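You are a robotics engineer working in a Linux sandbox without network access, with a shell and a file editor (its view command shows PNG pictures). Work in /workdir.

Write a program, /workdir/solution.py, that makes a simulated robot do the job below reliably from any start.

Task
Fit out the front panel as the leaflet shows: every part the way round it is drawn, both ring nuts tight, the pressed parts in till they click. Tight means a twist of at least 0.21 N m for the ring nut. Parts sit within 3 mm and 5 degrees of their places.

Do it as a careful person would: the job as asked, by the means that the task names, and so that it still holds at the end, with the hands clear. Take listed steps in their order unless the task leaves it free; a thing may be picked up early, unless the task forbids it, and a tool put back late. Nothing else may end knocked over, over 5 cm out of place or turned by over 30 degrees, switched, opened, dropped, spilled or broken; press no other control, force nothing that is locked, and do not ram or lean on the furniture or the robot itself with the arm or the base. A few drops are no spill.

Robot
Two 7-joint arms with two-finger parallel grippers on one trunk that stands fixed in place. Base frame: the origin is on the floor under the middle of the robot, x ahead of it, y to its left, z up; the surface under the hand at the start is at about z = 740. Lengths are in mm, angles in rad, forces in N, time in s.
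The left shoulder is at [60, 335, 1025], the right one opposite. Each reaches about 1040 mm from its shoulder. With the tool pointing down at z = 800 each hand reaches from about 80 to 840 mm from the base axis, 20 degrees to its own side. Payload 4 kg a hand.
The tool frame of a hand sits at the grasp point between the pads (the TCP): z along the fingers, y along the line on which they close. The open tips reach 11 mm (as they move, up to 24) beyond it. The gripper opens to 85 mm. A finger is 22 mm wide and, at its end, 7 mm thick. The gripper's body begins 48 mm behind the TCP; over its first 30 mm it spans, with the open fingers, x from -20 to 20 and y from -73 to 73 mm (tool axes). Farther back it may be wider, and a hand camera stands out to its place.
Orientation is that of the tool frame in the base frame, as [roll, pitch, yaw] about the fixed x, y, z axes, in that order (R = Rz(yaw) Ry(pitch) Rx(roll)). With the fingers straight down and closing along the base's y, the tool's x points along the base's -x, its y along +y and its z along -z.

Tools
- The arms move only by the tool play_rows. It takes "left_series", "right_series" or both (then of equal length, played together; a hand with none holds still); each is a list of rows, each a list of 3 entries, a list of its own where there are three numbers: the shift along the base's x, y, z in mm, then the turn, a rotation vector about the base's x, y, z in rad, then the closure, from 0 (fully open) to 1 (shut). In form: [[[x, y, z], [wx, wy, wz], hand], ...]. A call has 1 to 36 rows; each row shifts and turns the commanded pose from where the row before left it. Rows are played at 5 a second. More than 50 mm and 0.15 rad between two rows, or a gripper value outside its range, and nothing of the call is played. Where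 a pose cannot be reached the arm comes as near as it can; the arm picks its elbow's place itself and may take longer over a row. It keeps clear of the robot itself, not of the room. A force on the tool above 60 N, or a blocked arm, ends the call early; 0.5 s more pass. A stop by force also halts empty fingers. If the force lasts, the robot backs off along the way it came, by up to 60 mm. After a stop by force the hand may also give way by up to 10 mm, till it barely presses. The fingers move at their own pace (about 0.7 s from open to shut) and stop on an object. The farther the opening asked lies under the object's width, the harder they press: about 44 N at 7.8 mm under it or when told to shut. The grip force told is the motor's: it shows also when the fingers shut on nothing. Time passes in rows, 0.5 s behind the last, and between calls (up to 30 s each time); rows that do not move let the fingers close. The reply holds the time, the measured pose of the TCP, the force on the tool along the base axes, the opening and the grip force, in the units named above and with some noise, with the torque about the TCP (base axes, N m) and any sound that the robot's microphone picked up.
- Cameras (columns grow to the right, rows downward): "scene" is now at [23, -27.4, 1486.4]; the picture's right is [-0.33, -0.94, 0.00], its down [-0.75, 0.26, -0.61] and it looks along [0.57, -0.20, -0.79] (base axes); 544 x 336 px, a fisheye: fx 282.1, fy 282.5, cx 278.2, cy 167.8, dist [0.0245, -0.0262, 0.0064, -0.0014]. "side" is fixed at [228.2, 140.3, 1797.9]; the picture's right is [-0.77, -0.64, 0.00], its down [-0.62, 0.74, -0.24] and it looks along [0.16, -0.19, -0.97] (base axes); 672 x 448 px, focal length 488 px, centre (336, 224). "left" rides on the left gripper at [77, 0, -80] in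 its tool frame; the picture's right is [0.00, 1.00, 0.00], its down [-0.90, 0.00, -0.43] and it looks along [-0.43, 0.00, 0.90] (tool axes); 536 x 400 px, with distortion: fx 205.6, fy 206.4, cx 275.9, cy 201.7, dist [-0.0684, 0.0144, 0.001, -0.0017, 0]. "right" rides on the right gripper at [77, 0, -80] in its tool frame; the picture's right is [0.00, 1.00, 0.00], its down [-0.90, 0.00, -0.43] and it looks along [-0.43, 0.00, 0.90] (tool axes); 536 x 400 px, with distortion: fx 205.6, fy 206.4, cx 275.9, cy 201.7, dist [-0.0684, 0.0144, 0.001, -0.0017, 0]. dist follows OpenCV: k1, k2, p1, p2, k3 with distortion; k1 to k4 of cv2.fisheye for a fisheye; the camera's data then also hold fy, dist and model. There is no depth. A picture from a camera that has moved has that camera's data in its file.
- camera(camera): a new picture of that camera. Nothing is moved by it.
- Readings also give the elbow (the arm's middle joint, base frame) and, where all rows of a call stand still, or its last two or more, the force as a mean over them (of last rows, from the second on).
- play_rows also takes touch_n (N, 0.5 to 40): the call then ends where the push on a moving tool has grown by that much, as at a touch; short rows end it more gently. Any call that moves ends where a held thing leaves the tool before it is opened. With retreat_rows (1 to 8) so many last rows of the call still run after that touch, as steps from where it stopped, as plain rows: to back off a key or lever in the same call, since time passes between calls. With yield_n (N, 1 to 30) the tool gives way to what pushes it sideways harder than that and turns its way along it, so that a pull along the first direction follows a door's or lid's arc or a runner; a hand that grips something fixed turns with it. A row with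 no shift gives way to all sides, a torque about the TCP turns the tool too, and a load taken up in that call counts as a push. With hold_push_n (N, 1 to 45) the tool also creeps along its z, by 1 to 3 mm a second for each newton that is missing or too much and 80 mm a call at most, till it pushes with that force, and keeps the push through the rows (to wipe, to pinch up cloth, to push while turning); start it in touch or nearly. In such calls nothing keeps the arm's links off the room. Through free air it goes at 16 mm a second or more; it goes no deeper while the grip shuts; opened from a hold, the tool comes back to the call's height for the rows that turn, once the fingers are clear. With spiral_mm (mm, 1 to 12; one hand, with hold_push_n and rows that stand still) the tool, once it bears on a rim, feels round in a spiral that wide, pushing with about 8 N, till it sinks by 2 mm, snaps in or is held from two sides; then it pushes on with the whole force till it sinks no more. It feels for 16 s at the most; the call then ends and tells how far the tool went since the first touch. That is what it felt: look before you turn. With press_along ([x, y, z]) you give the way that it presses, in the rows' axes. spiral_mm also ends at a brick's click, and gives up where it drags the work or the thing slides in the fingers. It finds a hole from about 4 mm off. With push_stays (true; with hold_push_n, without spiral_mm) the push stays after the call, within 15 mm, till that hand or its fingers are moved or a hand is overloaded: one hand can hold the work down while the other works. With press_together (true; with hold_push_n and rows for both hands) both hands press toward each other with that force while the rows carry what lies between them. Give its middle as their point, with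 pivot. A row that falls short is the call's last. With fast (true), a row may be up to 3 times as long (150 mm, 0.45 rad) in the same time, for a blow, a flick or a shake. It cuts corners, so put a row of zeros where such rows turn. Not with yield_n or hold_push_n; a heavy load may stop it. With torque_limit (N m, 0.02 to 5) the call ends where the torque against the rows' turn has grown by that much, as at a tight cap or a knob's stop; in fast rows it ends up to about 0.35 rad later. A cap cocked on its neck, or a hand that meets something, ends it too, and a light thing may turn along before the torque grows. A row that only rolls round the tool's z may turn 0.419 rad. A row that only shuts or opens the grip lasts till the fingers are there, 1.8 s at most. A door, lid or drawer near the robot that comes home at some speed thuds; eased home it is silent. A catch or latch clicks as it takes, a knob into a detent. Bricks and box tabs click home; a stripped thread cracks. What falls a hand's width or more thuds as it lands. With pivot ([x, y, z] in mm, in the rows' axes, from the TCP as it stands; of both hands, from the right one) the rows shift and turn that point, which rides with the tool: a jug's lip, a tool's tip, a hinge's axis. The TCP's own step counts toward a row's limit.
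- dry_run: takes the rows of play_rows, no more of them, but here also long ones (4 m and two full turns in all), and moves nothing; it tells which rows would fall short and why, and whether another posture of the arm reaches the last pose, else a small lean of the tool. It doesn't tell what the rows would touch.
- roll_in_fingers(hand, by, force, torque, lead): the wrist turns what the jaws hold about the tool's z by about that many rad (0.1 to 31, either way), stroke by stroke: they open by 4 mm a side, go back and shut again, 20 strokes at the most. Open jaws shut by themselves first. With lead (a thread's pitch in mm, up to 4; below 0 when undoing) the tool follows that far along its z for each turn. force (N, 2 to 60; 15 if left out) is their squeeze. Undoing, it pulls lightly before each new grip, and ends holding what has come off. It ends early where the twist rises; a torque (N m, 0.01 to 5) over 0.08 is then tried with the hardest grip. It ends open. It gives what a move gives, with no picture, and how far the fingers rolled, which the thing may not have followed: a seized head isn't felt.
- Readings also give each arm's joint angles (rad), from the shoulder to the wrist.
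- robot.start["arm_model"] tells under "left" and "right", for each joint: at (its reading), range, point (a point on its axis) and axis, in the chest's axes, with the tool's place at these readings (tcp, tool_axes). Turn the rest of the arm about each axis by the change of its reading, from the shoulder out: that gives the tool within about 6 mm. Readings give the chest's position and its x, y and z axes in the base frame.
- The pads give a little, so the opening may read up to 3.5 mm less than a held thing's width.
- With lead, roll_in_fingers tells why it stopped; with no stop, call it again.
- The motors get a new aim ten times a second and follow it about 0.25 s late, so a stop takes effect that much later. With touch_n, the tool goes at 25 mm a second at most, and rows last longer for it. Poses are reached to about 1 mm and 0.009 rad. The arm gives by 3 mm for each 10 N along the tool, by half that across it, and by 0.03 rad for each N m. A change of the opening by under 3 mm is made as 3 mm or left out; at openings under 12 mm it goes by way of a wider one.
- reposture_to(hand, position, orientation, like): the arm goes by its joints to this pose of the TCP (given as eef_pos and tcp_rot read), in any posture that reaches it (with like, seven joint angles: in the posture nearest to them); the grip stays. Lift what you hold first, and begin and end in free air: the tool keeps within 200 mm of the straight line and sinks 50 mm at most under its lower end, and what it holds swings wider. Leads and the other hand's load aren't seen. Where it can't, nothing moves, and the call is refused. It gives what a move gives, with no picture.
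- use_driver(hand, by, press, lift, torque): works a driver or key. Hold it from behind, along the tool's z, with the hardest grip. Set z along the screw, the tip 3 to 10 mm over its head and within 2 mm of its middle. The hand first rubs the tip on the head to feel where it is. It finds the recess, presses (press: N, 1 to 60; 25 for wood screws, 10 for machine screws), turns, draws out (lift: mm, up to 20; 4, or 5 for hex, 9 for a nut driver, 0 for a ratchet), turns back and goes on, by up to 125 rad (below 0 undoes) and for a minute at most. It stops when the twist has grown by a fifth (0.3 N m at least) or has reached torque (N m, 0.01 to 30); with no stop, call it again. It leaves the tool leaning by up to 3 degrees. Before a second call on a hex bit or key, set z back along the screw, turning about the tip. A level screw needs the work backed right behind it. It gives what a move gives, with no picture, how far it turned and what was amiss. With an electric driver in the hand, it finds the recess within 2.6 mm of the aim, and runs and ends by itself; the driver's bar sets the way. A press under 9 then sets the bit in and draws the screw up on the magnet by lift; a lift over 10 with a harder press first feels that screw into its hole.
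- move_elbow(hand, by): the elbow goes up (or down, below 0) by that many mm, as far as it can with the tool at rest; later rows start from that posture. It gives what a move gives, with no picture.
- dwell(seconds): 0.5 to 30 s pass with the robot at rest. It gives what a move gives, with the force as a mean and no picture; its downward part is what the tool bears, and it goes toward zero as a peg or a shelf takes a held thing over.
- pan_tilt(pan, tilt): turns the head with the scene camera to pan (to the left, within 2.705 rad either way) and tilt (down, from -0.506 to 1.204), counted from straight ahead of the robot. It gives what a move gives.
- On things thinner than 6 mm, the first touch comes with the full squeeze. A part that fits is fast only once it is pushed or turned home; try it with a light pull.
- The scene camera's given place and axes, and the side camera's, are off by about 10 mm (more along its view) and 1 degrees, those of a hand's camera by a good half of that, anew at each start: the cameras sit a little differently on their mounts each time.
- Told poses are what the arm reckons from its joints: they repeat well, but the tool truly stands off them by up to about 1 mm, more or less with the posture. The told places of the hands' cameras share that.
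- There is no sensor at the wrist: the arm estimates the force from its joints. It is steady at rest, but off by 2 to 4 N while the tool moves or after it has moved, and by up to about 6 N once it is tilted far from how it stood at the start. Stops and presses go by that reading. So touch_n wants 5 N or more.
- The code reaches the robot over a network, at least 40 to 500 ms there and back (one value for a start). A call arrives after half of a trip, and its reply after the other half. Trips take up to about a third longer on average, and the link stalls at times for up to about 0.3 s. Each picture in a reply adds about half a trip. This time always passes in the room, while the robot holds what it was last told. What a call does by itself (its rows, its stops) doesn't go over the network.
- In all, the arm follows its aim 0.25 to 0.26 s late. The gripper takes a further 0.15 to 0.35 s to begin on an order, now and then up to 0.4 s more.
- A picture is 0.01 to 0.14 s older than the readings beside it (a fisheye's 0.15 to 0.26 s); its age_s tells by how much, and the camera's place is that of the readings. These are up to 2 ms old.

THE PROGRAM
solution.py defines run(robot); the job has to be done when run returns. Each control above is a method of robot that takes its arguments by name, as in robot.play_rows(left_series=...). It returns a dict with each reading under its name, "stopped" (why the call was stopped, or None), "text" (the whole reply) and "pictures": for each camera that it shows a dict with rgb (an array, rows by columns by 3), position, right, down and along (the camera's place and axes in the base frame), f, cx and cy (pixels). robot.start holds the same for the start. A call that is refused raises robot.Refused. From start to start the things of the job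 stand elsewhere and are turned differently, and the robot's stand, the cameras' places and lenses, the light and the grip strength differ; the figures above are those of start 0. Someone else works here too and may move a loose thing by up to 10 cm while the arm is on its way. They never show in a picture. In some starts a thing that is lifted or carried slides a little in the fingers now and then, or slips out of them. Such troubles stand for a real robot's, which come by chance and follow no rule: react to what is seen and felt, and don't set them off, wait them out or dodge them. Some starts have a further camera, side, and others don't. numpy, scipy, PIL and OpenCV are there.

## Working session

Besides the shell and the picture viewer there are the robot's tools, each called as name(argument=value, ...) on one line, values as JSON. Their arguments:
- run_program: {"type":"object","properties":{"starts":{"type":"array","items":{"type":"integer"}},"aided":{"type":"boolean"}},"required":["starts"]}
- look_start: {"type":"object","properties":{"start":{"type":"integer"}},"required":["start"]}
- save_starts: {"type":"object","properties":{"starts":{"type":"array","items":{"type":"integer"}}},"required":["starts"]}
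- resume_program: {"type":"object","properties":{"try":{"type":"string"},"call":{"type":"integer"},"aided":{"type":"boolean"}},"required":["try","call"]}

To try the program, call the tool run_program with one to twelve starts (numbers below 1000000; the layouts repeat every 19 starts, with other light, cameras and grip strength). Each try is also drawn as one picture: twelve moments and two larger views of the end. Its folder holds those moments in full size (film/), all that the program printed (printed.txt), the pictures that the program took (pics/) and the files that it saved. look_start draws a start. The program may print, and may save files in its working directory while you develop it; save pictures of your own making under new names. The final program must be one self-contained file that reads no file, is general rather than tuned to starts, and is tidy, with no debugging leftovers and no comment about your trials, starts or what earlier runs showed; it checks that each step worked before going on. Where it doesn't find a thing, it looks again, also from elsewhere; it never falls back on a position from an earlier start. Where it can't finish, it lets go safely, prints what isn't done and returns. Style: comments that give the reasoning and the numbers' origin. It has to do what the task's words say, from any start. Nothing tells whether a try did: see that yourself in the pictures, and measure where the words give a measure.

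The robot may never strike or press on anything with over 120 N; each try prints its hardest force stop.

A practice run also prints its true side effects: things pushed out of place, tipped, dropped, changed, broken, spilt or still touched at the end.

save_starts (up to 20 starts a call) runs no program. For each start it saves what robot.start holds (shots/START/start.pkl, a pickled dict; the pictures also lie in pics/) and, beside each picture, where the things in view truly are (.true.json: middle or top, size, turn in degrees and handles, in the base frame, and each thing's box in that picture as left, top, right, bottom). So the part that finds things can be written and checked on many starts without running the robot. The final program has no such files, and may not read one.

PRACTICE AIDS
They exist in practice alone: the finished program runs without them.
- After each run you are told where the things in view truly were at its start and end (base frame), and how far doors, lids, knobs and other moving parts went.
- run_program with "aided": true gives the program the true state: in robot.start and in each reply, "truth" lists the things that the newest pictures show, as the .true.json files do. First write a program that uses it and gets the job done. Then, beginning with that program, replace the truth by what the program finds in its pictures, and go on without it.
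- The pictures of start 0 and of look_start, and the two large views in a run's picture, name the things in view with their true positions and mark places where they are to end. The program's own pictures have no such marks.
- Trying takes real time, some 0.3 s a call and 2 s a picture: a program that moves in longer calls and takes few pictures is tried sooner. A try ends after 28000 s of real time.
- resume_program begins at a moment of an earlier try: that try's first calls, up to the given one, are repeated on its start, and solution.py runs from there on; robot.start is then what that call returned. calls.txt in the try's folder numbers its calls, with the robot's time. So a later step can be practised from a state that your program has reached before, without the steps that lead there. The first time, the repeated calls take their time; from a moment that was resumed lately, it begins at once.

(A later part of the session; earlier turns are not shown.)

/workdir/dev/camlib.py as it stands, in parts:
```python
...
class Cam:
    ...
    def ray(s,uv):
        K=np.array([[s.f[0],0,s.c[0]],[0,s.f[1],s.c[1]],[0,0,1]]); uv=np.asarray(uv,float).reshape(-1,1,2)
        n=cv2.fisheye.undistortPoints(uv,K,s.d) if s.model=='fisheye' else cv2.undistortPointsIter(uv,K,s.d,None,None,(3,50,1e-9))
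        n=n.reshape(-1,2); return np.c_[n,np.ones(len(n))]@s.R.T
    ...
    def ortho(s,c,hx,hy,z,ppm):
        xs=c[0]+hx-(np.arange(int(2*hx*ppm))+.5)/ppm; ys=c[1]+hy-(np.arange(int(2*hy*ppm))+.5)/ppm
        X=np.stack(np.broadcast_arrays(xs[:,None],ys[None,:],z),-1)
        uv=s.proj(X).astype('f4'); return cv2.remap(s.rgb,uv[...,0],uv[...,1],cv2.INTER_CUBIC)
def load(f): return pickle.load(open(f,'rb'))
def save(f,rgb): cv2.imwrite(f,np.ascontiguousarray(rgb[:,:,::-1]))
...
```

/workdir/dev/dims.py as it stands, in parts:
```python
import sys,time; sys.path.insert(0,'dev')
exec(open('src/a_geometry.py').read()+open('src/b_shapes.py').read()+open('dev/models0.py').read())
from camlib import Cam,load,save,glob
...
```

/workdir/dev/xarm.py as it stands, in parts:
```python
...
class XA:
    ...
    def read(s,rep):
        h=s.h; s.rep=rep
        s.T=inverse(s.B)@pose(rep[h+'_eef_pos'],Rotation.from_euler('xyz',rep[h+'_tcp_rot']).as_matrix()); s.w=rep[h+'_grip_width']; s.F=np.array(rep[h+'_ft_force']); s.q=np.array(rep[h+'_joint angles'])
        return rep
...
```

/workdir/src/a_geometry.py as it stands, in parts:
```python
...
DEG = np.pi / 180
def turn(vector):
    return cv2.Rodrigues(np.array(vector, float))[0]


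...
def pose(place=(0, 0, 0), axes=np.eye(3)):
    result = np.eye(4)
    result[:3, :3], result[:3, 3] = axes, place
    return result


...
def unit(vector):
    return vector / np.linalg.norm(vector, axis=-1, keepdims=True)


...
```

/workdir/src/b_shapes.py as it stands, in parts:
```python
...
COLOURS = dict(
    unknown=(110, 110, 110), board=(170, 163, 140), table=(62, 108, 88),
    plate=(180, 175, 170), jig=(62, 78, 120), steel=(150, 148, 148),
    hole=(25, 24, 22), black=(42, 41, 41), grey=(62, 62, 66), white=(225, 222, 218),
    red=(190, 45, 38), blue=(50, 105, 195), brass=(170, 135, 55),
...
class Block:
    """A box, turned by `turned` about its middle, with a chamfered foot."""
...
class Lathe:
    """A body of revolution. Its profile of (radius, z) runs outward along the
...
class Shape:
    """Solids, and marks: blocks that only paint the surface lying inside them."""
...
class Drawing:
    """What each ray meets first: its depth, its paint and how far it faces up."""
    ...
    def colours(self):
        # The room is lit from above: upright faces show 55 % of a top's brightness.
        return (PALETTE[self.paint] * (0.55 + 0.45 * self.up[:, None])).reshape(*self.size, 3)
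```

```bash
cd /workdir; grep -v "| stopped" runs/010_start0/printed.txt | sed -E 's/ M \[[^]]*\]//; s/lag \[[^]]*\] \[[^]]*\]//' | cut -c1-230
```

```text
   TRUTH vent louvre [ 76. 159.  10.] yaw -73.0 tilt 0 [ 0. 20.]
shut t 570.2 p [ 72.6 160.1  70.7]  w 0.0 gf 35.0 F [-0.4  2.6 -1.2] q [-0.1   1.56 -1.88  1.37  1.64  1.87  3.06] stopped None
   TRUTH vent louvre [ 76. 159.  10.] yaw -73.0 tilt 0 [ 0. 20.]
exact 3 [ -1.6   -5.   -36.68] [-0.19 -0.45 -8.89]
over t 580.6 p [-8.4  5.  96.2]  w 0.0 gf 35.0 F [0.  0.2 0.7] q [ 0.26  1.54 -1.94  1.25  1.66  1.93  3.06] stopped None
      | left hand out of reach, approached as far as the arm can: row 1 (row 1: joint 7 at its end (1 is at the shoulder); short by 18.0 mm and 0.07 rad)
down-> 49.5 t 582.7 p [-8.8  5.  86.2]  w 0.0 gf 35.2 F [-0.1  0.7 -0.6] q [ 0.23  1.47 -1.77  1.26  1.53  1.8   3.06] stopped None
   TRUTH vent louvre [ 76. 159.  10.] yaw -73.0 tilt 0 [ 0. 20.]
spiral t 604.0 p [-6.4  8.3 24.1]  w 0.0 gf 35.2 F [-2.6 -0.5  8.2] q [ 0.2   1.53 -1.67  1.31  1.55  1.67  3.06] stopped None
      | the left tool went since the first touch: [3.6, 2.6, 0.0]
   TRUTH vent louvre [ 76. 159.  10.] yaw -73.0 tilt 0 [ 0. 20.]
touch top-> 62.5 t 626.6 p [-9.7 -0.9 57.1]  w 42.2 gf 0.0 F [ 0.7  1.  -0.8] q [ 0.22  1.38 -1.53  1.28  1.38  1.59  0.07] stopped None
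   press 10 [-10.4  -0.8  50. ] False
   press 15 [-10.3  -0.8  49.9] False
   press 20 [-8.9 -1.8 49.3] False
   press 25 [-8.7 -1.7 49. ] False
   press 30 [-8.6 -1.8 48.8] False
   press 35 [-9.  -1.6 48.6] False
   press 45 [-9.8 -2.  44.3] False
STOP t 640.3 p [-9.6 -0.8 47.2]  w 38.8 gf 0.0 F [-0.9 -0.1 -2.5] q [ 0.22  1.38 -1.49  1.27  1.36  1.56  0.09] stopped stopped in row 1 (left hand): the held thing left the tool; the commanded pose is now the measured one
   TRUTH vent louvre [ 76. 159.  10.] yaw -73.0 tilt 0 [ 0. 20.]
shut t 656.2 p [ 28.7 288.2  25. ]  w 20.7 gf 43.8 F [ 1.4  0.3 -0.1] q [-0.55  1.7  -1.62  1.05  0.84  1.74  1.74] stopped None
   TRUTH rocker switch [ 17. 275. 108.] yaw -132.0 tilt 85 [ 99. 117.]
STOP t 667.0 p [ 42.1 185.4  44.5]  w 21.1 gf 43.5 F [-1.   1.2  3.4] q [ 0.17  1.18 -1.1   1.67  1.55  1.61  0.57] stopped stopped in row 2 (left hand): the force on the tool passed its limit at 65 N (the readings are from after 
      | stops so far: 1, the hardest at 65 N
stand 33.2 t 669.9 p [ 41.3 185.1  44.6]  w 21.1 gf 44.1 F [-0.7 -0.3  1.9] q [ 0.17  1.18 -1.09  1.68  1.55  1.6   0.56] stopped stopped in row 5 (left hand): the force on the tool changed by as much as was asked; the commanded p
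      | stops so far: 1, the hardest at 65 N
   TRUTH rocker switch [ 53. 198.  33.] yaw -133.0 tilt 2 [19. 47.]
   TRUTH rocker switch [ 53. 198.  33.] yaw -133.0 tilt 2 [19. 47.]
shut t 687.1 p [ 52.9 196.9  43.5]  w 20.7 gf 43.5 F [-2.4  2.7 27.3] q [-0.23  1.25 -1.35  1.51  1.24  1.38  1.11] stopped None
      | stops so far: 1, the hardest at 65 N
   TRUTH rocker switch [ 52. 197.  94.] yaw -133.0 tilt 0 [ 81. 107.]
exact 2 [ 0.2   0.   -0.05] [-0.17  0.21  0.18]
over t 698.5 p [39.8  0.  70.5]  w 20.7 gf 43.3 F [-0.3 -0.3 -0.3] q [ 0.26  1.23 -1.21  1.09  1.1   1.44  0.32] stopped None
      | stops so far: 1, the hardest at 65 N
down-> 53.5 t 701.7 p [40.7  0.  53.3]  w 20.7 gf 44.4 F [ 0.6  1.3 -0.2] q [ 0.26  1.25 -1.2   1.1   1.11  1.41  0.31] stopped None
      | stops so far: 1, the hardest at 65 N
   TRUTH rocker switch [40. -1. 43.] yaw -90.0 tilt 0 [29. 56.]
   TRUTH rocker switch [40.  0. 29.] yaw -89.0 tilt 0 [15. 42.]
touch top-> 60.4 t 717.9 p [40.  -0.4 62.5]  w 11.2 gf 0.1 F [0.7 2.  0.4] q [ 0.24  1.31 -1.37  1.09  1.25  1.51  1.85] stopped stopped in row 9 (left hand): the force on the tool changed by as much as was asked; the commanded po
      | stops so far: 1, the hardest at 65 N
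   press 10 [40.7 -0.4 62.1] False
   press 15 [40.7 -0.2 61.9] False
   press 20 [40.3 -0.3 60.6] True
   TRUTH rocker switch [40.  0. 27.] yaw -90.0 tilt 0 [14. 41.]
   TRUTH current meter [-153.  205.   13.] yaw 104.0 tilt 0 [ 0. 27.]
shut t 740.0 p [-153.1  205.3   43.9]  w 28.9 gf 43.6 F [1.1 1.1 0.2] q [-0.24  1.4  -1.68  2.16  1.36  1.55  2.54] stopped None
      | stops so far: 1, the hardest at 65 N
   TRUTH current meter [-154.  204.   89.] yaw 104.0 tilt 0 [ 76. 103.]
exact 3 [-0.4  -0.3   0.02] [ 0.4  -0.09  0.01]
over t 754.9 p [80.4 22.3 74. ]  w 28.9 gf 43.3 F [ 0.5  0.5 -2. ] q [ 0.22  1.28 -1.29  0.99  1.17  1.5   0.42] stopped None
      | stops so far: 1, the hardest at 65 N
down-> 53.0 t 758.6 p [80.6 22.  56.5]  w 28.9 gf 44.2 F [0.8 1.1 1.3] q [ 0.22  1.3  -1.27  1.    1.17  1.47  0.41] stopped stopped in row 14 (left hand): the force on the tool changed by as much as was asked; the commanded pose 
      | stops so far: 1, the hardest at 65 N
   TRUTH current meter [80. 22. 26.] yaw -90.0 tilt 1 [12. 40.]
   TRUTH current meter [80. 22. 26.] yaw -90.0 tilt 0 [12. 39.]
touch top-> 60.0 t 774.9 p [80.  21.7 63.1]  w 0.0 gf 35.2 F [1.1 0.7 1.3] q [ 0.21  1.35 -1.41  0.99  1.29  1.56  1.97] stopped stopped in row 8 (left hand): the force on the tool changed by as much as was asked; the commanded po
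      | stops so far: 1, the hardest at 65 N
   press 10 [80.1 21.4 62.9] False
   press 15 [80.1 21.4 62.8] False
   press 20 [80.1 21.4 62.7] False
   press 25 [80.  21.5 62. ] True
   TRUTH current meter [80. 22. 25.] yaw -90.0 tilt 0 [11. 38.]
   TRUTH white scale ring [  85. -145.    4.] yaw -90.0 tilt 0 [0. 8.]
shut t 801.0 p [  84.4 -145.    25. ]  w 32.0 gf 43.4 F [-0.6  1.4 -1.3] q [-0.25  1.07 -0.94  1.48  0.93  1.08  2.23] stopped None
      | stops so far: 1, the hardest at 65 N
   TRUTH white scale ring [  86. -145.   79.] yaw -90.0 tilt 0 [75. 83.]
exact 3 [0.5  0.   0.27] [0.03 0.11 0.09]
over t 812.6 p [39.5 42.  74.5]  w 32.0 gf 43.3 F [-0.5 -0.2  0.2] q [ 0.13  1.04 -0.96  1.31  0.85  1.22  2.  ] stopped None
      | stops so far: 1, the hardest at 65 N
down-> 52.8 t 816.4 p [39.8 42.3 54.2]  w 32.0 gf 43.6 F [-1.2 -0.3  3.3] q [ 0.14  1.06 -0.94  1.33  0.87  1.18  1.99] stopped None
      | stops so far: 1, the hardest at 65 N
   TRUTH white scale ring [40. 42. 33.] yaw -90.0 tilt 0 [29. 37.]
   TRUTH white scale ring [40. 42. 33.] yaw -90.0 tilt 0 [29. 37.]
touch top-> 60.4 t 832.0 p [39.8 41.4 84.8]  w 15.6 gf 0.1 F [-0.5  1.   0. ] q [ 0.06  1.47 -1.77  1.3   1.52  1.79  3.06] stopped None
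      | stops so far: 1, the hardest at 65 N
   press 10 [39.3 41.7 63.5] False
   press 15 [39.9 42.2 60.5] False
   press 20 [39.9 42.2 60.4] False
   press 25 [39.9 42.2 60.3] False
   press 30 [39.9 41.9 59.4] True
   TRUTH white scale ring [41. 42. 32.] yaw -90.0 tilt 0 [28. 36.]
   TRUTH pointer knob [-41. 107.   8.] yaw -61.0 tilt 0 [ 0. 17.]
shut t 856.0 p [-41.3 106.6  28.9]  w 20.4 gf 43.2 F [-1.5  2.1 -0.9] q [ 0.18  1.45 -1.57  1.43  1.44  1.59  2.04] stopped None
      | stops so far: 1, the hardest at 65 N
   TRUTH pointer knob [-41. 107.  83.] yaw -61.0 tilt 0 [75. 92.]
exact 3 [0.3  0.4  0.09] [ 0.09 -0.23 -0.21]
over t 867.3 p [39.7 41.6 78.2]  w 20.4 gf 43.7 F [ 0.7  1.5 -2. ] q [ 0.04  1.36 -1.58  1.29  1.37  1.63  1.8 ] stopped None
      | stops so far: 1, the hardest at 65 N
down-> 64.3 t 870.0 p [39.9 42.1 66.2]  w 20.4 gf 43.9 F [-0.4  0.5  2.8] q [ 0.04  1.39 -1.58  1.31  1.4   1.63  1.79] stopped None
      | stops so far: 1, the hardest at 65 N
   TRUTH pointer knob [41. 42. 46.] yaw -90.0 tilt 0 [37. 54.]
   TRUTH pointer knob [41. 42. 46.] yaw -90.0 tilt 0 [37. 54.]
touch top-> 77.0 t 884.6 p [40.7 42.1 77.6]  w 0.0 gf 33.7 F [0.  0.5 0.2] q [ 0.04  1.37 -1.58  1.29  1.38  1.64  1.8 ] stopped stopped in row 10 (right hand): the force on the tool changed by as much as was asked; the commanded 
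      | stops so far: 1, the hardest at 65 N
   press 10 [40.6 42.2 77.3] False
   press 15 [40.6 42.2 77.2] False
   press 20 [40.4 42.1 76.2] True
   TRUTH pointer knob [41. 42. 45.] yaw -90.0 tilt 0 [36. 53.]
```

```bash
cd /workdir; python - <<'E'
import sys; sys.path.insert(0,'dev')
from camlib import *; from kin import *
np.set_printoptions(suppress=True,precision=3,linewidth=150)
st=load('shots/0/start.pkl')
for h in('left','right'):
    k=Kin(st,h); t,R,P,A=k.fk(np.zeros(7)); print(h,k.lo,k.hi); print(np.c_[P,A]); print(t,R)
for s in range(19):
    st=load(f'shots/{s}/start.pkl'); print(s,st['left_eef_pos'],np.round(st['left_tcp_rot'],1),st['right_eef_pos'],np.round(st['right_tcp_rot'],1),st['head pan, tilt'],st['chest position'])
corr=np.array([-6.0,7.35,0.72,-0.0118,-0.0051,0.0139])
ims=[]
for f,c,z in(('sw_stood',(551,138),800),('itch_left',(538,-60),795),('itch_done',(538,-60),794),('eter_done',(538,-60),794)):
    d=load(f'runs/010_start0/{f}.pkl'); im=Cam(d['pic'],corr).ortho(c,20,20,z,10); ims.append(im)
save('v/a.png',(255*(np.hstack(ims)/255)**.7).astype('u1'))
E
```

```text
left [-3.054 -2.199 -3.054  0.035 -3.054 -2.042 -3.054] [3.054 2.199 3.054 2.531 3.054 2.042 3.054]
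[[  59.768  330.024  896.4      0.       0.      -1.   ]
 [  59.817  335.439 1024.8     -0.       1.       0.   ]
 [  59.785  341.729 1235.112    0.       0.       1.   ]
 [  59.783  335.334 1445.56    -0.       1.       0.   ]
 [  59.809  328.95  1653.977   -0.      -0.       1.   ]
 [  59.811  328.806 1759.828   -0.       1.       0.   ]
 [  59.759  328.684 1927.329    0.      -0.       1.   ]]
[  59.774  328.765 2069.329] [[-1.  0.  0.]
 [-0. -1. -0.]
 [ 0. -0.  1.]]
right [-3.054 -2.199 -3.054  0.035 -3.054 -2.042 -3.054] [3.054 2.199 3.054 2.531 3.054 2.042 3.054]
[[  60.032 -329.976  896.4      0.       0.       1.   ]
 [  60.004 -335.317 1024.8     -0.       1.       0.   ]
 [  60.007 -341.698 1235.184   -0.       0.      -1.   ]
 [  60.012 -335.392 1445.553   -0.       1.       0.   ]
 [  59.972 -328.982 1653.96    -0.      -0.      -1.   ]
 [  60.061 -328.789 1759.879   -0.       1.      -0.   ]
 [  60.004 -328.611 1927.279   -0.      -0.      -1.   ]]
[  59.974 -328.606 2069.379] [[-1.  0.  0.]
 [-0. -1.  0.]
 [ 0.  0.  1.]]
0 [520.1, 156.9, 1034.9] [-3.1  0.  -3.1] [438.4, -321.3, 1102.5] [-3.1  0.   3.1] [-0.333, 0.918] [-0.1, 0.0, 1024.8]
1 [435.4, 149.0, 1071.4] [ 3.1  0.  -3.1] [498.0, -218.3, 1049.4] [3.1 0.  3.1] [0.332, 0.791] [0.2, -0.2, 1024.7]
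2 [444.3, 313.7, 1036.5] [-3.1  0.   3.1] [453.0, -77.0, 1090.4] [ 3.1 -0.   3.1] [0.0, 1.047] [0.0, 0.1, 1024.9]
3 [458.4, 291.3, 1071.1] [ 3.1  0.  -3.1] [444.1, -117.9, 1100.7] [3.1 0.  3.1] [-0.033, 1.077] [-0.1, -0.1, 1024.7]
4 [483.9, 246.9, 1077.3] [ 3.1  0.  -3.1] [429.4, -164.4, 1075.8] [-3.1  0.  -3.1] [-0.134, 0.958] [0.1, -0.0, 1024.8]
5 [458.7, 291.4, 1051.5] [-3.1  0.   3.1] [444.5, -117.5, 1056.7] [ 3.1  0.  -3.1] [0.464, 1.201] [-0.1, -0.1, 1025.0]
6 [439.1, 135.2, 1087.7] [ 3.1 -0.  -3.1] [440.1, -318.8, 1073.8] [-3.1  0.  -3.1] [0.229, 0.75] [0.1, 0.1, 1024.8]
7 [373.0, 42.4, 1043.1] [-3.1  0.  -3.1] [445.6, -311.5, 1088.8] [3.1 0.  3.1] [-0.003, 1.063] [0.3, -0.0, 1024.9]
8 [518.6, 162.5, 1017.9] [-3.1  0.  -3.1] [445.9, -311.0, 1049.5] [-3.1  0.  -3.1] [0.452, 0.855] [0.0, -0.1, 1024.7]
9 [419.5, 188.4, 1090.5] [-3.1  0.  -3.1] [433.5, -153.8, 1086.0] [ 3.1  0.  -3.1] [-0.04, 0.929] [0.1, -0.0, 1024.8]
10 [445.3, 312.0, 1068.5] [-3.1  0.  -3.1] [429.5, -164.0, 1089.6] [ 3.1  0.  -3.1] [0.625, 1.201] [-0.0, -0.0, 1024.8]
11 [514.2, 176.0, 1041.2] [ 3.1  0.  -3.1] [483.4, -247.6, 1020.7] [-3.1  0.  -3.1] [0.456, 0.681] [-0.0, -0.1, 1024.8]
12 [553.3, 396.5, 1012.0] [-3.1 -0.  -3.1] [453.6, -73.7, 1079.8] [ 3.1  0.  -3.1] [0.033, 0.88] [-0.0, 0.1, 1024.6]
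13 [500.6, 210.5, 1012.8] [3.1 0.  3.1] [495.4, -223.8, 1043.4] [-3.1  0.  -3.1] [0.148, 0.887] [0.1, 0.1, 1024.9]
14 [374.3, 38.8, 1058.8] [-3.1  0.  -3.1] [443.7, -313.8, 1070.6] [ 3.1  0.  -3.1] [-0.216, 1.018] [-0.0, -0.0, 1024.9]
15 [433.7, 153.2, 1113.9] [3.1 0.  3.1] [484.7, -245.8, 1033.2] [3.1 0.  3.1] [0.082, 1.115] [0.1, 0.1, 1025.0]
16 [459.8, 288.6, 1035.8] [-3.1  0.   3.1] [444.4, -117.6, 1083.9] [3.1 0.  3.1] [0.134, 1.037] [0.0, -0.1, 1024.8]
17 [426.9, 170.2, 1067.0] [-3.1  0.  -3.1] [459.3, -290.6, 1023.0] [-3.1  0.  -3.1] [0.389, 0.805] [-0.1, -0.0, 1024.8]
18 [542.2, 36.0, 1066.0] [-3.1  0.  -3.1] [507.8, -493.3, 1049.8] [ 3.1  0.  -3.1] [-0.058, 1.201] [-0.0, -0.1, 1024.9]
```

View /workdir/v/a.png

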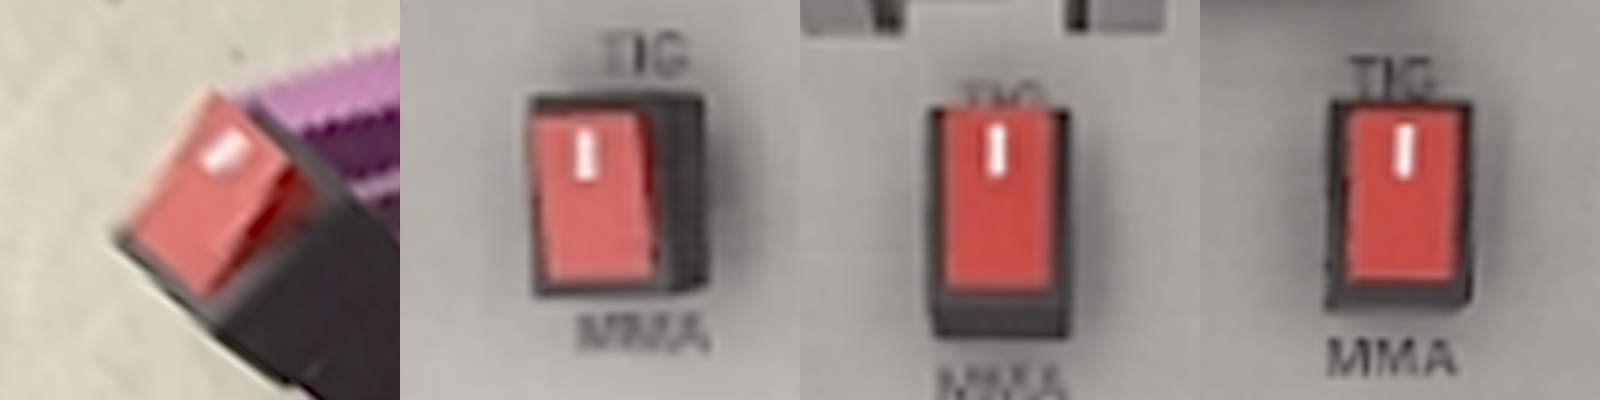

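```bash
cd /workdir; cat > src/c_models.py <<'E'


# --------------------------------------------------------------------------
# The bench and the parts. Sizes are measured from hand-camera pictures. A
# part's frame lies in its foot, and has the bench's axes once it is fitted.
# --------------------------------------------------------------------------
TABLE, PLATE, SOCKET_TOP = -15.0, 28.0, 48.0  # heights over the board
# Cut-outs of the plate as (x, y, half length, half width).
LOUVRE_WINDOW, METER_WINDOW, SWITCH_WINDOW = (
    (-10, 0, 23.4, 53.4), (80, 22, 13.4, 22.9), (40, 0, 9.9, 6.8))


def box(paint, half_x, half_y, low, high, at=(0, 0), **options):
    return Block(paint, (at[0] - half_x, at[1] - half_y, low),
                 (at[0] + half_x, at[1] + half_y, high), **options)


def walls(paint, half_x, half_y, wall, low, high):
    return ([Block(paint, (s * half_x, -half_y - wall, low),
                   (s * (half_x + wall), half_y + wall, high)) for s in (1, -1)]
            + [Block(paint, (-half_x, s * half_y, low),
                     (half_x, s * (half_y + wall), high)) for s in (1, -1)])


def fixed_things():
    table = Shape(Block("table", (-198, -620, -45), (450, 600, TABLE)),
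                  Block("board", (-190, -320, TABLE), (370, 320, 0)))
    # The leaflet leans back at 55 degrees from its foot at x = 168.
    leaflet = Shape(Block("unknown", (0, -212, -6), (325, 212, 0)))
    things = [(table, pose()), (leaflet, pose((166, 0, 0), turn(-Y * 55 * DEG)))]
    # The plate in strips along x, each either whole or beside a cut-out.
    strips, start = [], -110
    for x, y, half_x, half_y in (LOUVRE_WINDOW, SWITCH_WINDOW, METER_WINDOW, (106, 0, 4, 12)):
        strips += [Block("plate", (start, -70, PLATE - 2.5), (x - half_x, 70, PLATE))]
        strips += [Block("plate", (x - half_x, y + s * half_y, PLATE - 2.5),
                         (x + half_x, s * 70, PLATE)) for s in (1, -1)]
        start = x + half_x
    holes = [box("hole", 3.6, 3.6, PLATE - 1, PLATE + 1, (80, y)) for y in (-26, -52)]
    things.append((Shape(*strips, marks=holes), pose()))
    socket = Shape(Lathe("brass", (0, 0), (8, 0), (8, 19), (7.3, 20), (4.8, 20),
                         "hole", (4.8, 8), (0, 8)))
    shaft = Shape(Lathe("steel", (0, 0), (4.5, 0), (4.5, 7), (3, 7), (3, 20), (0, 20)))
    for s in (1, -1):
        things += [(socket, pose((-72, s * 40, PLATE))), (shaft, pose((40, s * 42, PLATE))),
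                   (Shape(box("jig", 7, 6, 0, PLATE - 2.5)), pose((s * 111, 0, 0))),
                   (Shape(box("jig", 6, 7, 0, PLATE - 2.5)), pose((0, s * 71, 0)))]
        for t in (1, -1):
            things.append((Shape(Block("jig", (s * 94, t * 70.5, 0), (s * 119, t * 79, 30)),
                                 Block("jig", (s * 110.5, t * 54, 0), (s * 119, t * 79, 30)),
                                 Block("jig", (s * 94, t * 54, 0), (s * 111, t * 71, 25))),
                           pose()))
    # The holders left of the plate: place, half the pocket, height.
    for x, y, half_x, half_y, high in ((-10, 165, 13.4, 22.9, 19), (-10, 250, 9.9, 6.8, 16),
                                       (-85, 140, 4.1, 4.1, 17), (-85, 190, 4.1, 4.1, 17),
                                       (-85, 240, 4.8, 4.8, 12), (-85, 290, 4.8, 4.8, 12)):
        pocket = box("hole" if high > 4 * half_y else "shade", half_x, half_y, 0, 0.1)
        things.append((Shape(pocket, *walls("jig", half_x, half_y, 5, 0, high)), pose((x, y, 0))))
    return things


class Kind:
    """A sort of part.

    head: the heights between which it is widest, and so is gripped.
    entry: how far it goes from meeting its hole or pin until it rests there.
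    keyed: whether its turn about its own axis matters.
    press: the opening and height at which fingertips press it home, if so.
    rests: the directions in the part that can point up when it lies loose.
    """

    def __init__(self, name, shape, head, entry, keyed=False, press=None, rests=(Z, -Z, X)):
        self.name, self.shape, self.head, self.entry = name, shape, head, entry
        self.keyed, self.press = keyed, press
        self.rests = [unit(np.array(up, float)) for up in rests]
        self.round = isinstance(shape.solids[0], Lathe)
        self.half = -shape.low[:2]

    def resting(self, up, yaw, spot):
        """Its pose with `up` pointing up and its middle over a spot on a surface."""
        ahead = unit(np.cross(up, X if abs(up[0]) < 0.7 else Y))
        axes = turn(Z * yaw) @ np.array([ahead, np.cross(up, ahead), up])
        height = ((self.shape.middle - self.shape.points) @ up).max()
        return pose(spot + Z * height - axes @ self.shape.middle, axes)


def ring(paint, inner, outer, high, marks=()):
    return Shape(Lathe(paint, (inner, 0), (outer, 0), (outer, high), (inner, high), (inner, 0)),
                 marks=marks)


def scale_ring(paint):
    # Eleven ticks 27 degrees apart; the middle and end ones are longer.
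    ticks = []
    for index in range(-5, 6):
        half, angle = (1.9 if index % 5 == 0 else 1.2), index * 27 * DEG
        ticks.append(box("ink", half, 0.45, 7.9, 8.1, turned=Z * angle,
                         at=(15.6 - half) * np.array([np.cos(angle), np.sin(angle)])))
    return Kind(f"{paint} scale ring", ring(paint, 4.8, 16, 8, ticks), (0, 8), 19,
                keyed=True, press=(15, 8))


def lamp(paint):
    shape = Shape(Lathe("black", (0, 0), (2.6, 0), (3.7, 2.7), (3.7, 15), (6.5, 15), (6.5, 19),
                        paint, (6.4, 24.8), (5.1, 27.2), (3.5, 28), (0, 28)))
    return Kind(f"{paint} lamp", shape, (15, 26), 14, press=(0, 28))


BLACK_RING, RED_RING = (
    Kind(f"{paint} insulating ring", ring(paint, 8.5, 15, 9), (0, 9), 20, rests=(Z, X))
    for paint in ("black", "red"))
NUT = Kind("ring nut", ring("brass", 8.5, 14, 10), (0, 10), 7, rests=(Z, X))
CAP = Kind("dust cap", Shape(Lathe("grey", (0, 0), (3.3, 0), (4.5, 2.5), (4.5, 10), (8, 10),
                                   (8, 21), (0, 21))), (10, 21), 9, press=(0, 21))
LOUVRE = Kind("vent louvre",
              Shape(*walls("magenta", 21, 51, 7, 8, 20), box("slats", 23, 53, 0, 17),
                    marks=[box("white", 2.3, 14, 19.9, 20.1, (24.7, 0))]),
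              (8, 20), 7, keyed=True, press=(42, 20), rests=(Z, -Z, X, -X))
SWITCH = Kind("rocker switch",
              Shape(box("black", 9.5, 6.4, 0, 14, chamfer=(1.2, 2.5)),
                    box("black", 10.5, 7.3, 14, 23),
                    box("red", 8.2, 5, 20, 25.1, turned=-Y * 0.2),
                    marks=[box("white", 2.5, 0.8, 25, 28, (3.8, 0))]),
              (14, 23), 13, keyed=True, press=(11, 23),
              rests=(Z, (-0.17, 0, -1), (0, 1, 0.08), (0, -1, 0.08), (1, 0, 0.08), (-1, 0, 0.08)))
METER = Kind("current meter",
             Shape(box("black", 13, 22.5, 0, 17, chamfer=(1.2, 2.5)),
                   box("black", 14.4, 24, 17, 27),
                   marks=[box("white", 1.6, 20, 26.9, 27.1, (-11.4, 0)),
                          box("display", 9.3, 20, 26.9, 27.1, (1.3, 0))]),
             (17, 27), 16, keyed=True, press=(0, 27),
             rests=(Z, -Z, (1, 0, 0.1), (-1, 0, 0.1), (0, 1, 0.1), (0, -1, 0.1)))
GREEN_LAMP, YELLOW_LAMP = lamp("green"), lamp("yellow")
WHITE_SCALE, BLUE_SCALE = scale_ring("white"), scale_ring("blue")
KNOB = Kind("pointer knob",
            Shape(Lathe("hole", (0, 0), (3.2, 0), "black", (10.2, 0), (10.2, 17), (8.1, 17),
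                        (8.1, 17.8), "orange", (0, 17.8)),
                  box("white", 0.8, 0.9, 1, 16.5, (9.9, 0)),
                  marks=[box("ink", 3.6, 0.6, 17.7, 17.9, (4.9, 0))]),
            (0, 17), 11, keyed=True, press=(0, 17))

# The leaflet's steps in their order, with the place of each part's foot.
STEPS = [(BLACK_RING, (-72, 40, 28)), (RED_RING, (-72, -40, 28)),
         (NUT, (-72, 40, 37)), (NUT, (-72, -40, 37)),
         (CAP, (-72, 40, 38)), (CAP, (-72, -40, 38)),
         (LOUVRE, (-10, 0, 20)), (SWITCH, (40, 0, 14)), (METER, (80, 22, 11)),
         (GREEN_LAMP, (80, -26, 13)), (YELLOW_LAMP, (80, -52, 13)),
         (WHITE_SCALE, (40, 42, 28)), (BLUE_SCALE, (40, -42, 28)),
         (KNOB, (40, 42, 36)), (KNOB, (40, -42, 36))]


def tip_reach(opening):
    """How far the fingertips stand beyond the TCP: they swing on 55 mm links."""
    return np.sqrt(55 ** 2 - ((opening - 13) / 2) ** 2) - 30.6


def gripper_shape(opening):
    """The hand in its tool frame: pads first, then knuckles, body, camera and wrist."""
    tip, gap = tip_reach(opening), opening / 2
    pads = [Block("unknown", (-11, s * gap, tip - 38), (11, s * (gap + 7.5), tip)) for s in (1, -1)]
    rest = []
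    for s in (1, -1):
        rest += [Block("unknown", (-9, s * gap, tip - 40), (9, s * (gap + 13), tip - 14)),
                 Block("unknown", (-16, s * gap, tip - 60), (16, s * (gap + 32), tip - 36)),
                 Block("unknown", (-20, s * min(gap, 22), -80), (20, s * (gap * 0.3 + 61), tip - 55))]
    rest += [Block("unknown", (-39, -45, -330), (39, 45, -66)),
             Block("unknown", (-56, -25, -118), (-39, 25, -74)),
             Block("unknown", (39, -22, -112), (97, 22, -81)),
             Block("unknown", (39, -48, -175), (78, 48, -140))]
    return Shape(*pads, *rest)
E
python - <<'E'
s=open('src/b_shapes.py').read()
s=s.replace("    hole=(25, 24, 22), black","    shade=(85, 82, 68), hole=(25, 24, 22), ink=(20, 18, 16),\n    black")
s=s.replace("grey=(62, 62, 66)","grey=(68, 68, 71)").replace("black=(42, 41, 41)","black=(48, 47, 47)").replace("table=(62, 108, 88)","table=(70, 112, 92)")
open('src/b_shapes.py','w').write(s)
E
cat > dev/t6.py <<'E'
import sys,time; sys.path.insert(0,'dev')
exec(''.join(open(f'src/{n}.py').read() for n in('a_geometry','b_shapes','c_models')))
from camlib import Cam,load,save
corr=np.array([-6.0,7.35,0.72,-0.0118,-0.0051,0.0139]); P=np.array([498,-60,755.])
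F=fixed_things(); rows=[]
for f in sys.argv[1:]:
    d=load(f); c=Cam(d['pic'],corr); c.t=c.t-P
    g=np.mgrid[:800,:1072][::-1].reshape(2,-1).T/2-.25
    rays=unit(c.ray(g)).reshape(800,1072,3); t=time.time()
    told=pose(c.t0-P,c.R0); mount=pose((77,0,-80),np.array([[0,1,0],[-.9,0,-.43],[-.43,0,.9]]).T)
    tool=pose(np.array(d['left_eef_pos'])-P,Rotation.from_euler('xyz',d['left_tcp_rot']).as_matrix())
    D=Drawing(c.t,rays,F+[(Shape(*gripper_shape(d['left_grip_width']).solids[:9]),tool)]); print(time.time()-t)
    im=D.colours(); e=cv2.Canny(im.astype('u1'),25,50)>0
    s=(255*(cv2.resize(c.rgb,None,fx=2,fy=2,interpolation=cv2.INTER_CUBIC)/255)**.7).astype('u1'); s[e]=(255,0,0); rows.append(s)
save('v/a.png',np.vstack([np.hstack(rows[:2]),np.hstack(rows[2:4])]))
E
python dev/t6.py runs/004_start0/cal_03.pkl runs/004_start0/cal_12.pkl runs/004_start0/cal_19.pkl runs/004_start0/grip_0.75.pkl && echo ok
```

```text
0.5717740058898926
0.7051730155944824
0.5532910823822021
0.42565107345581055
ok
```

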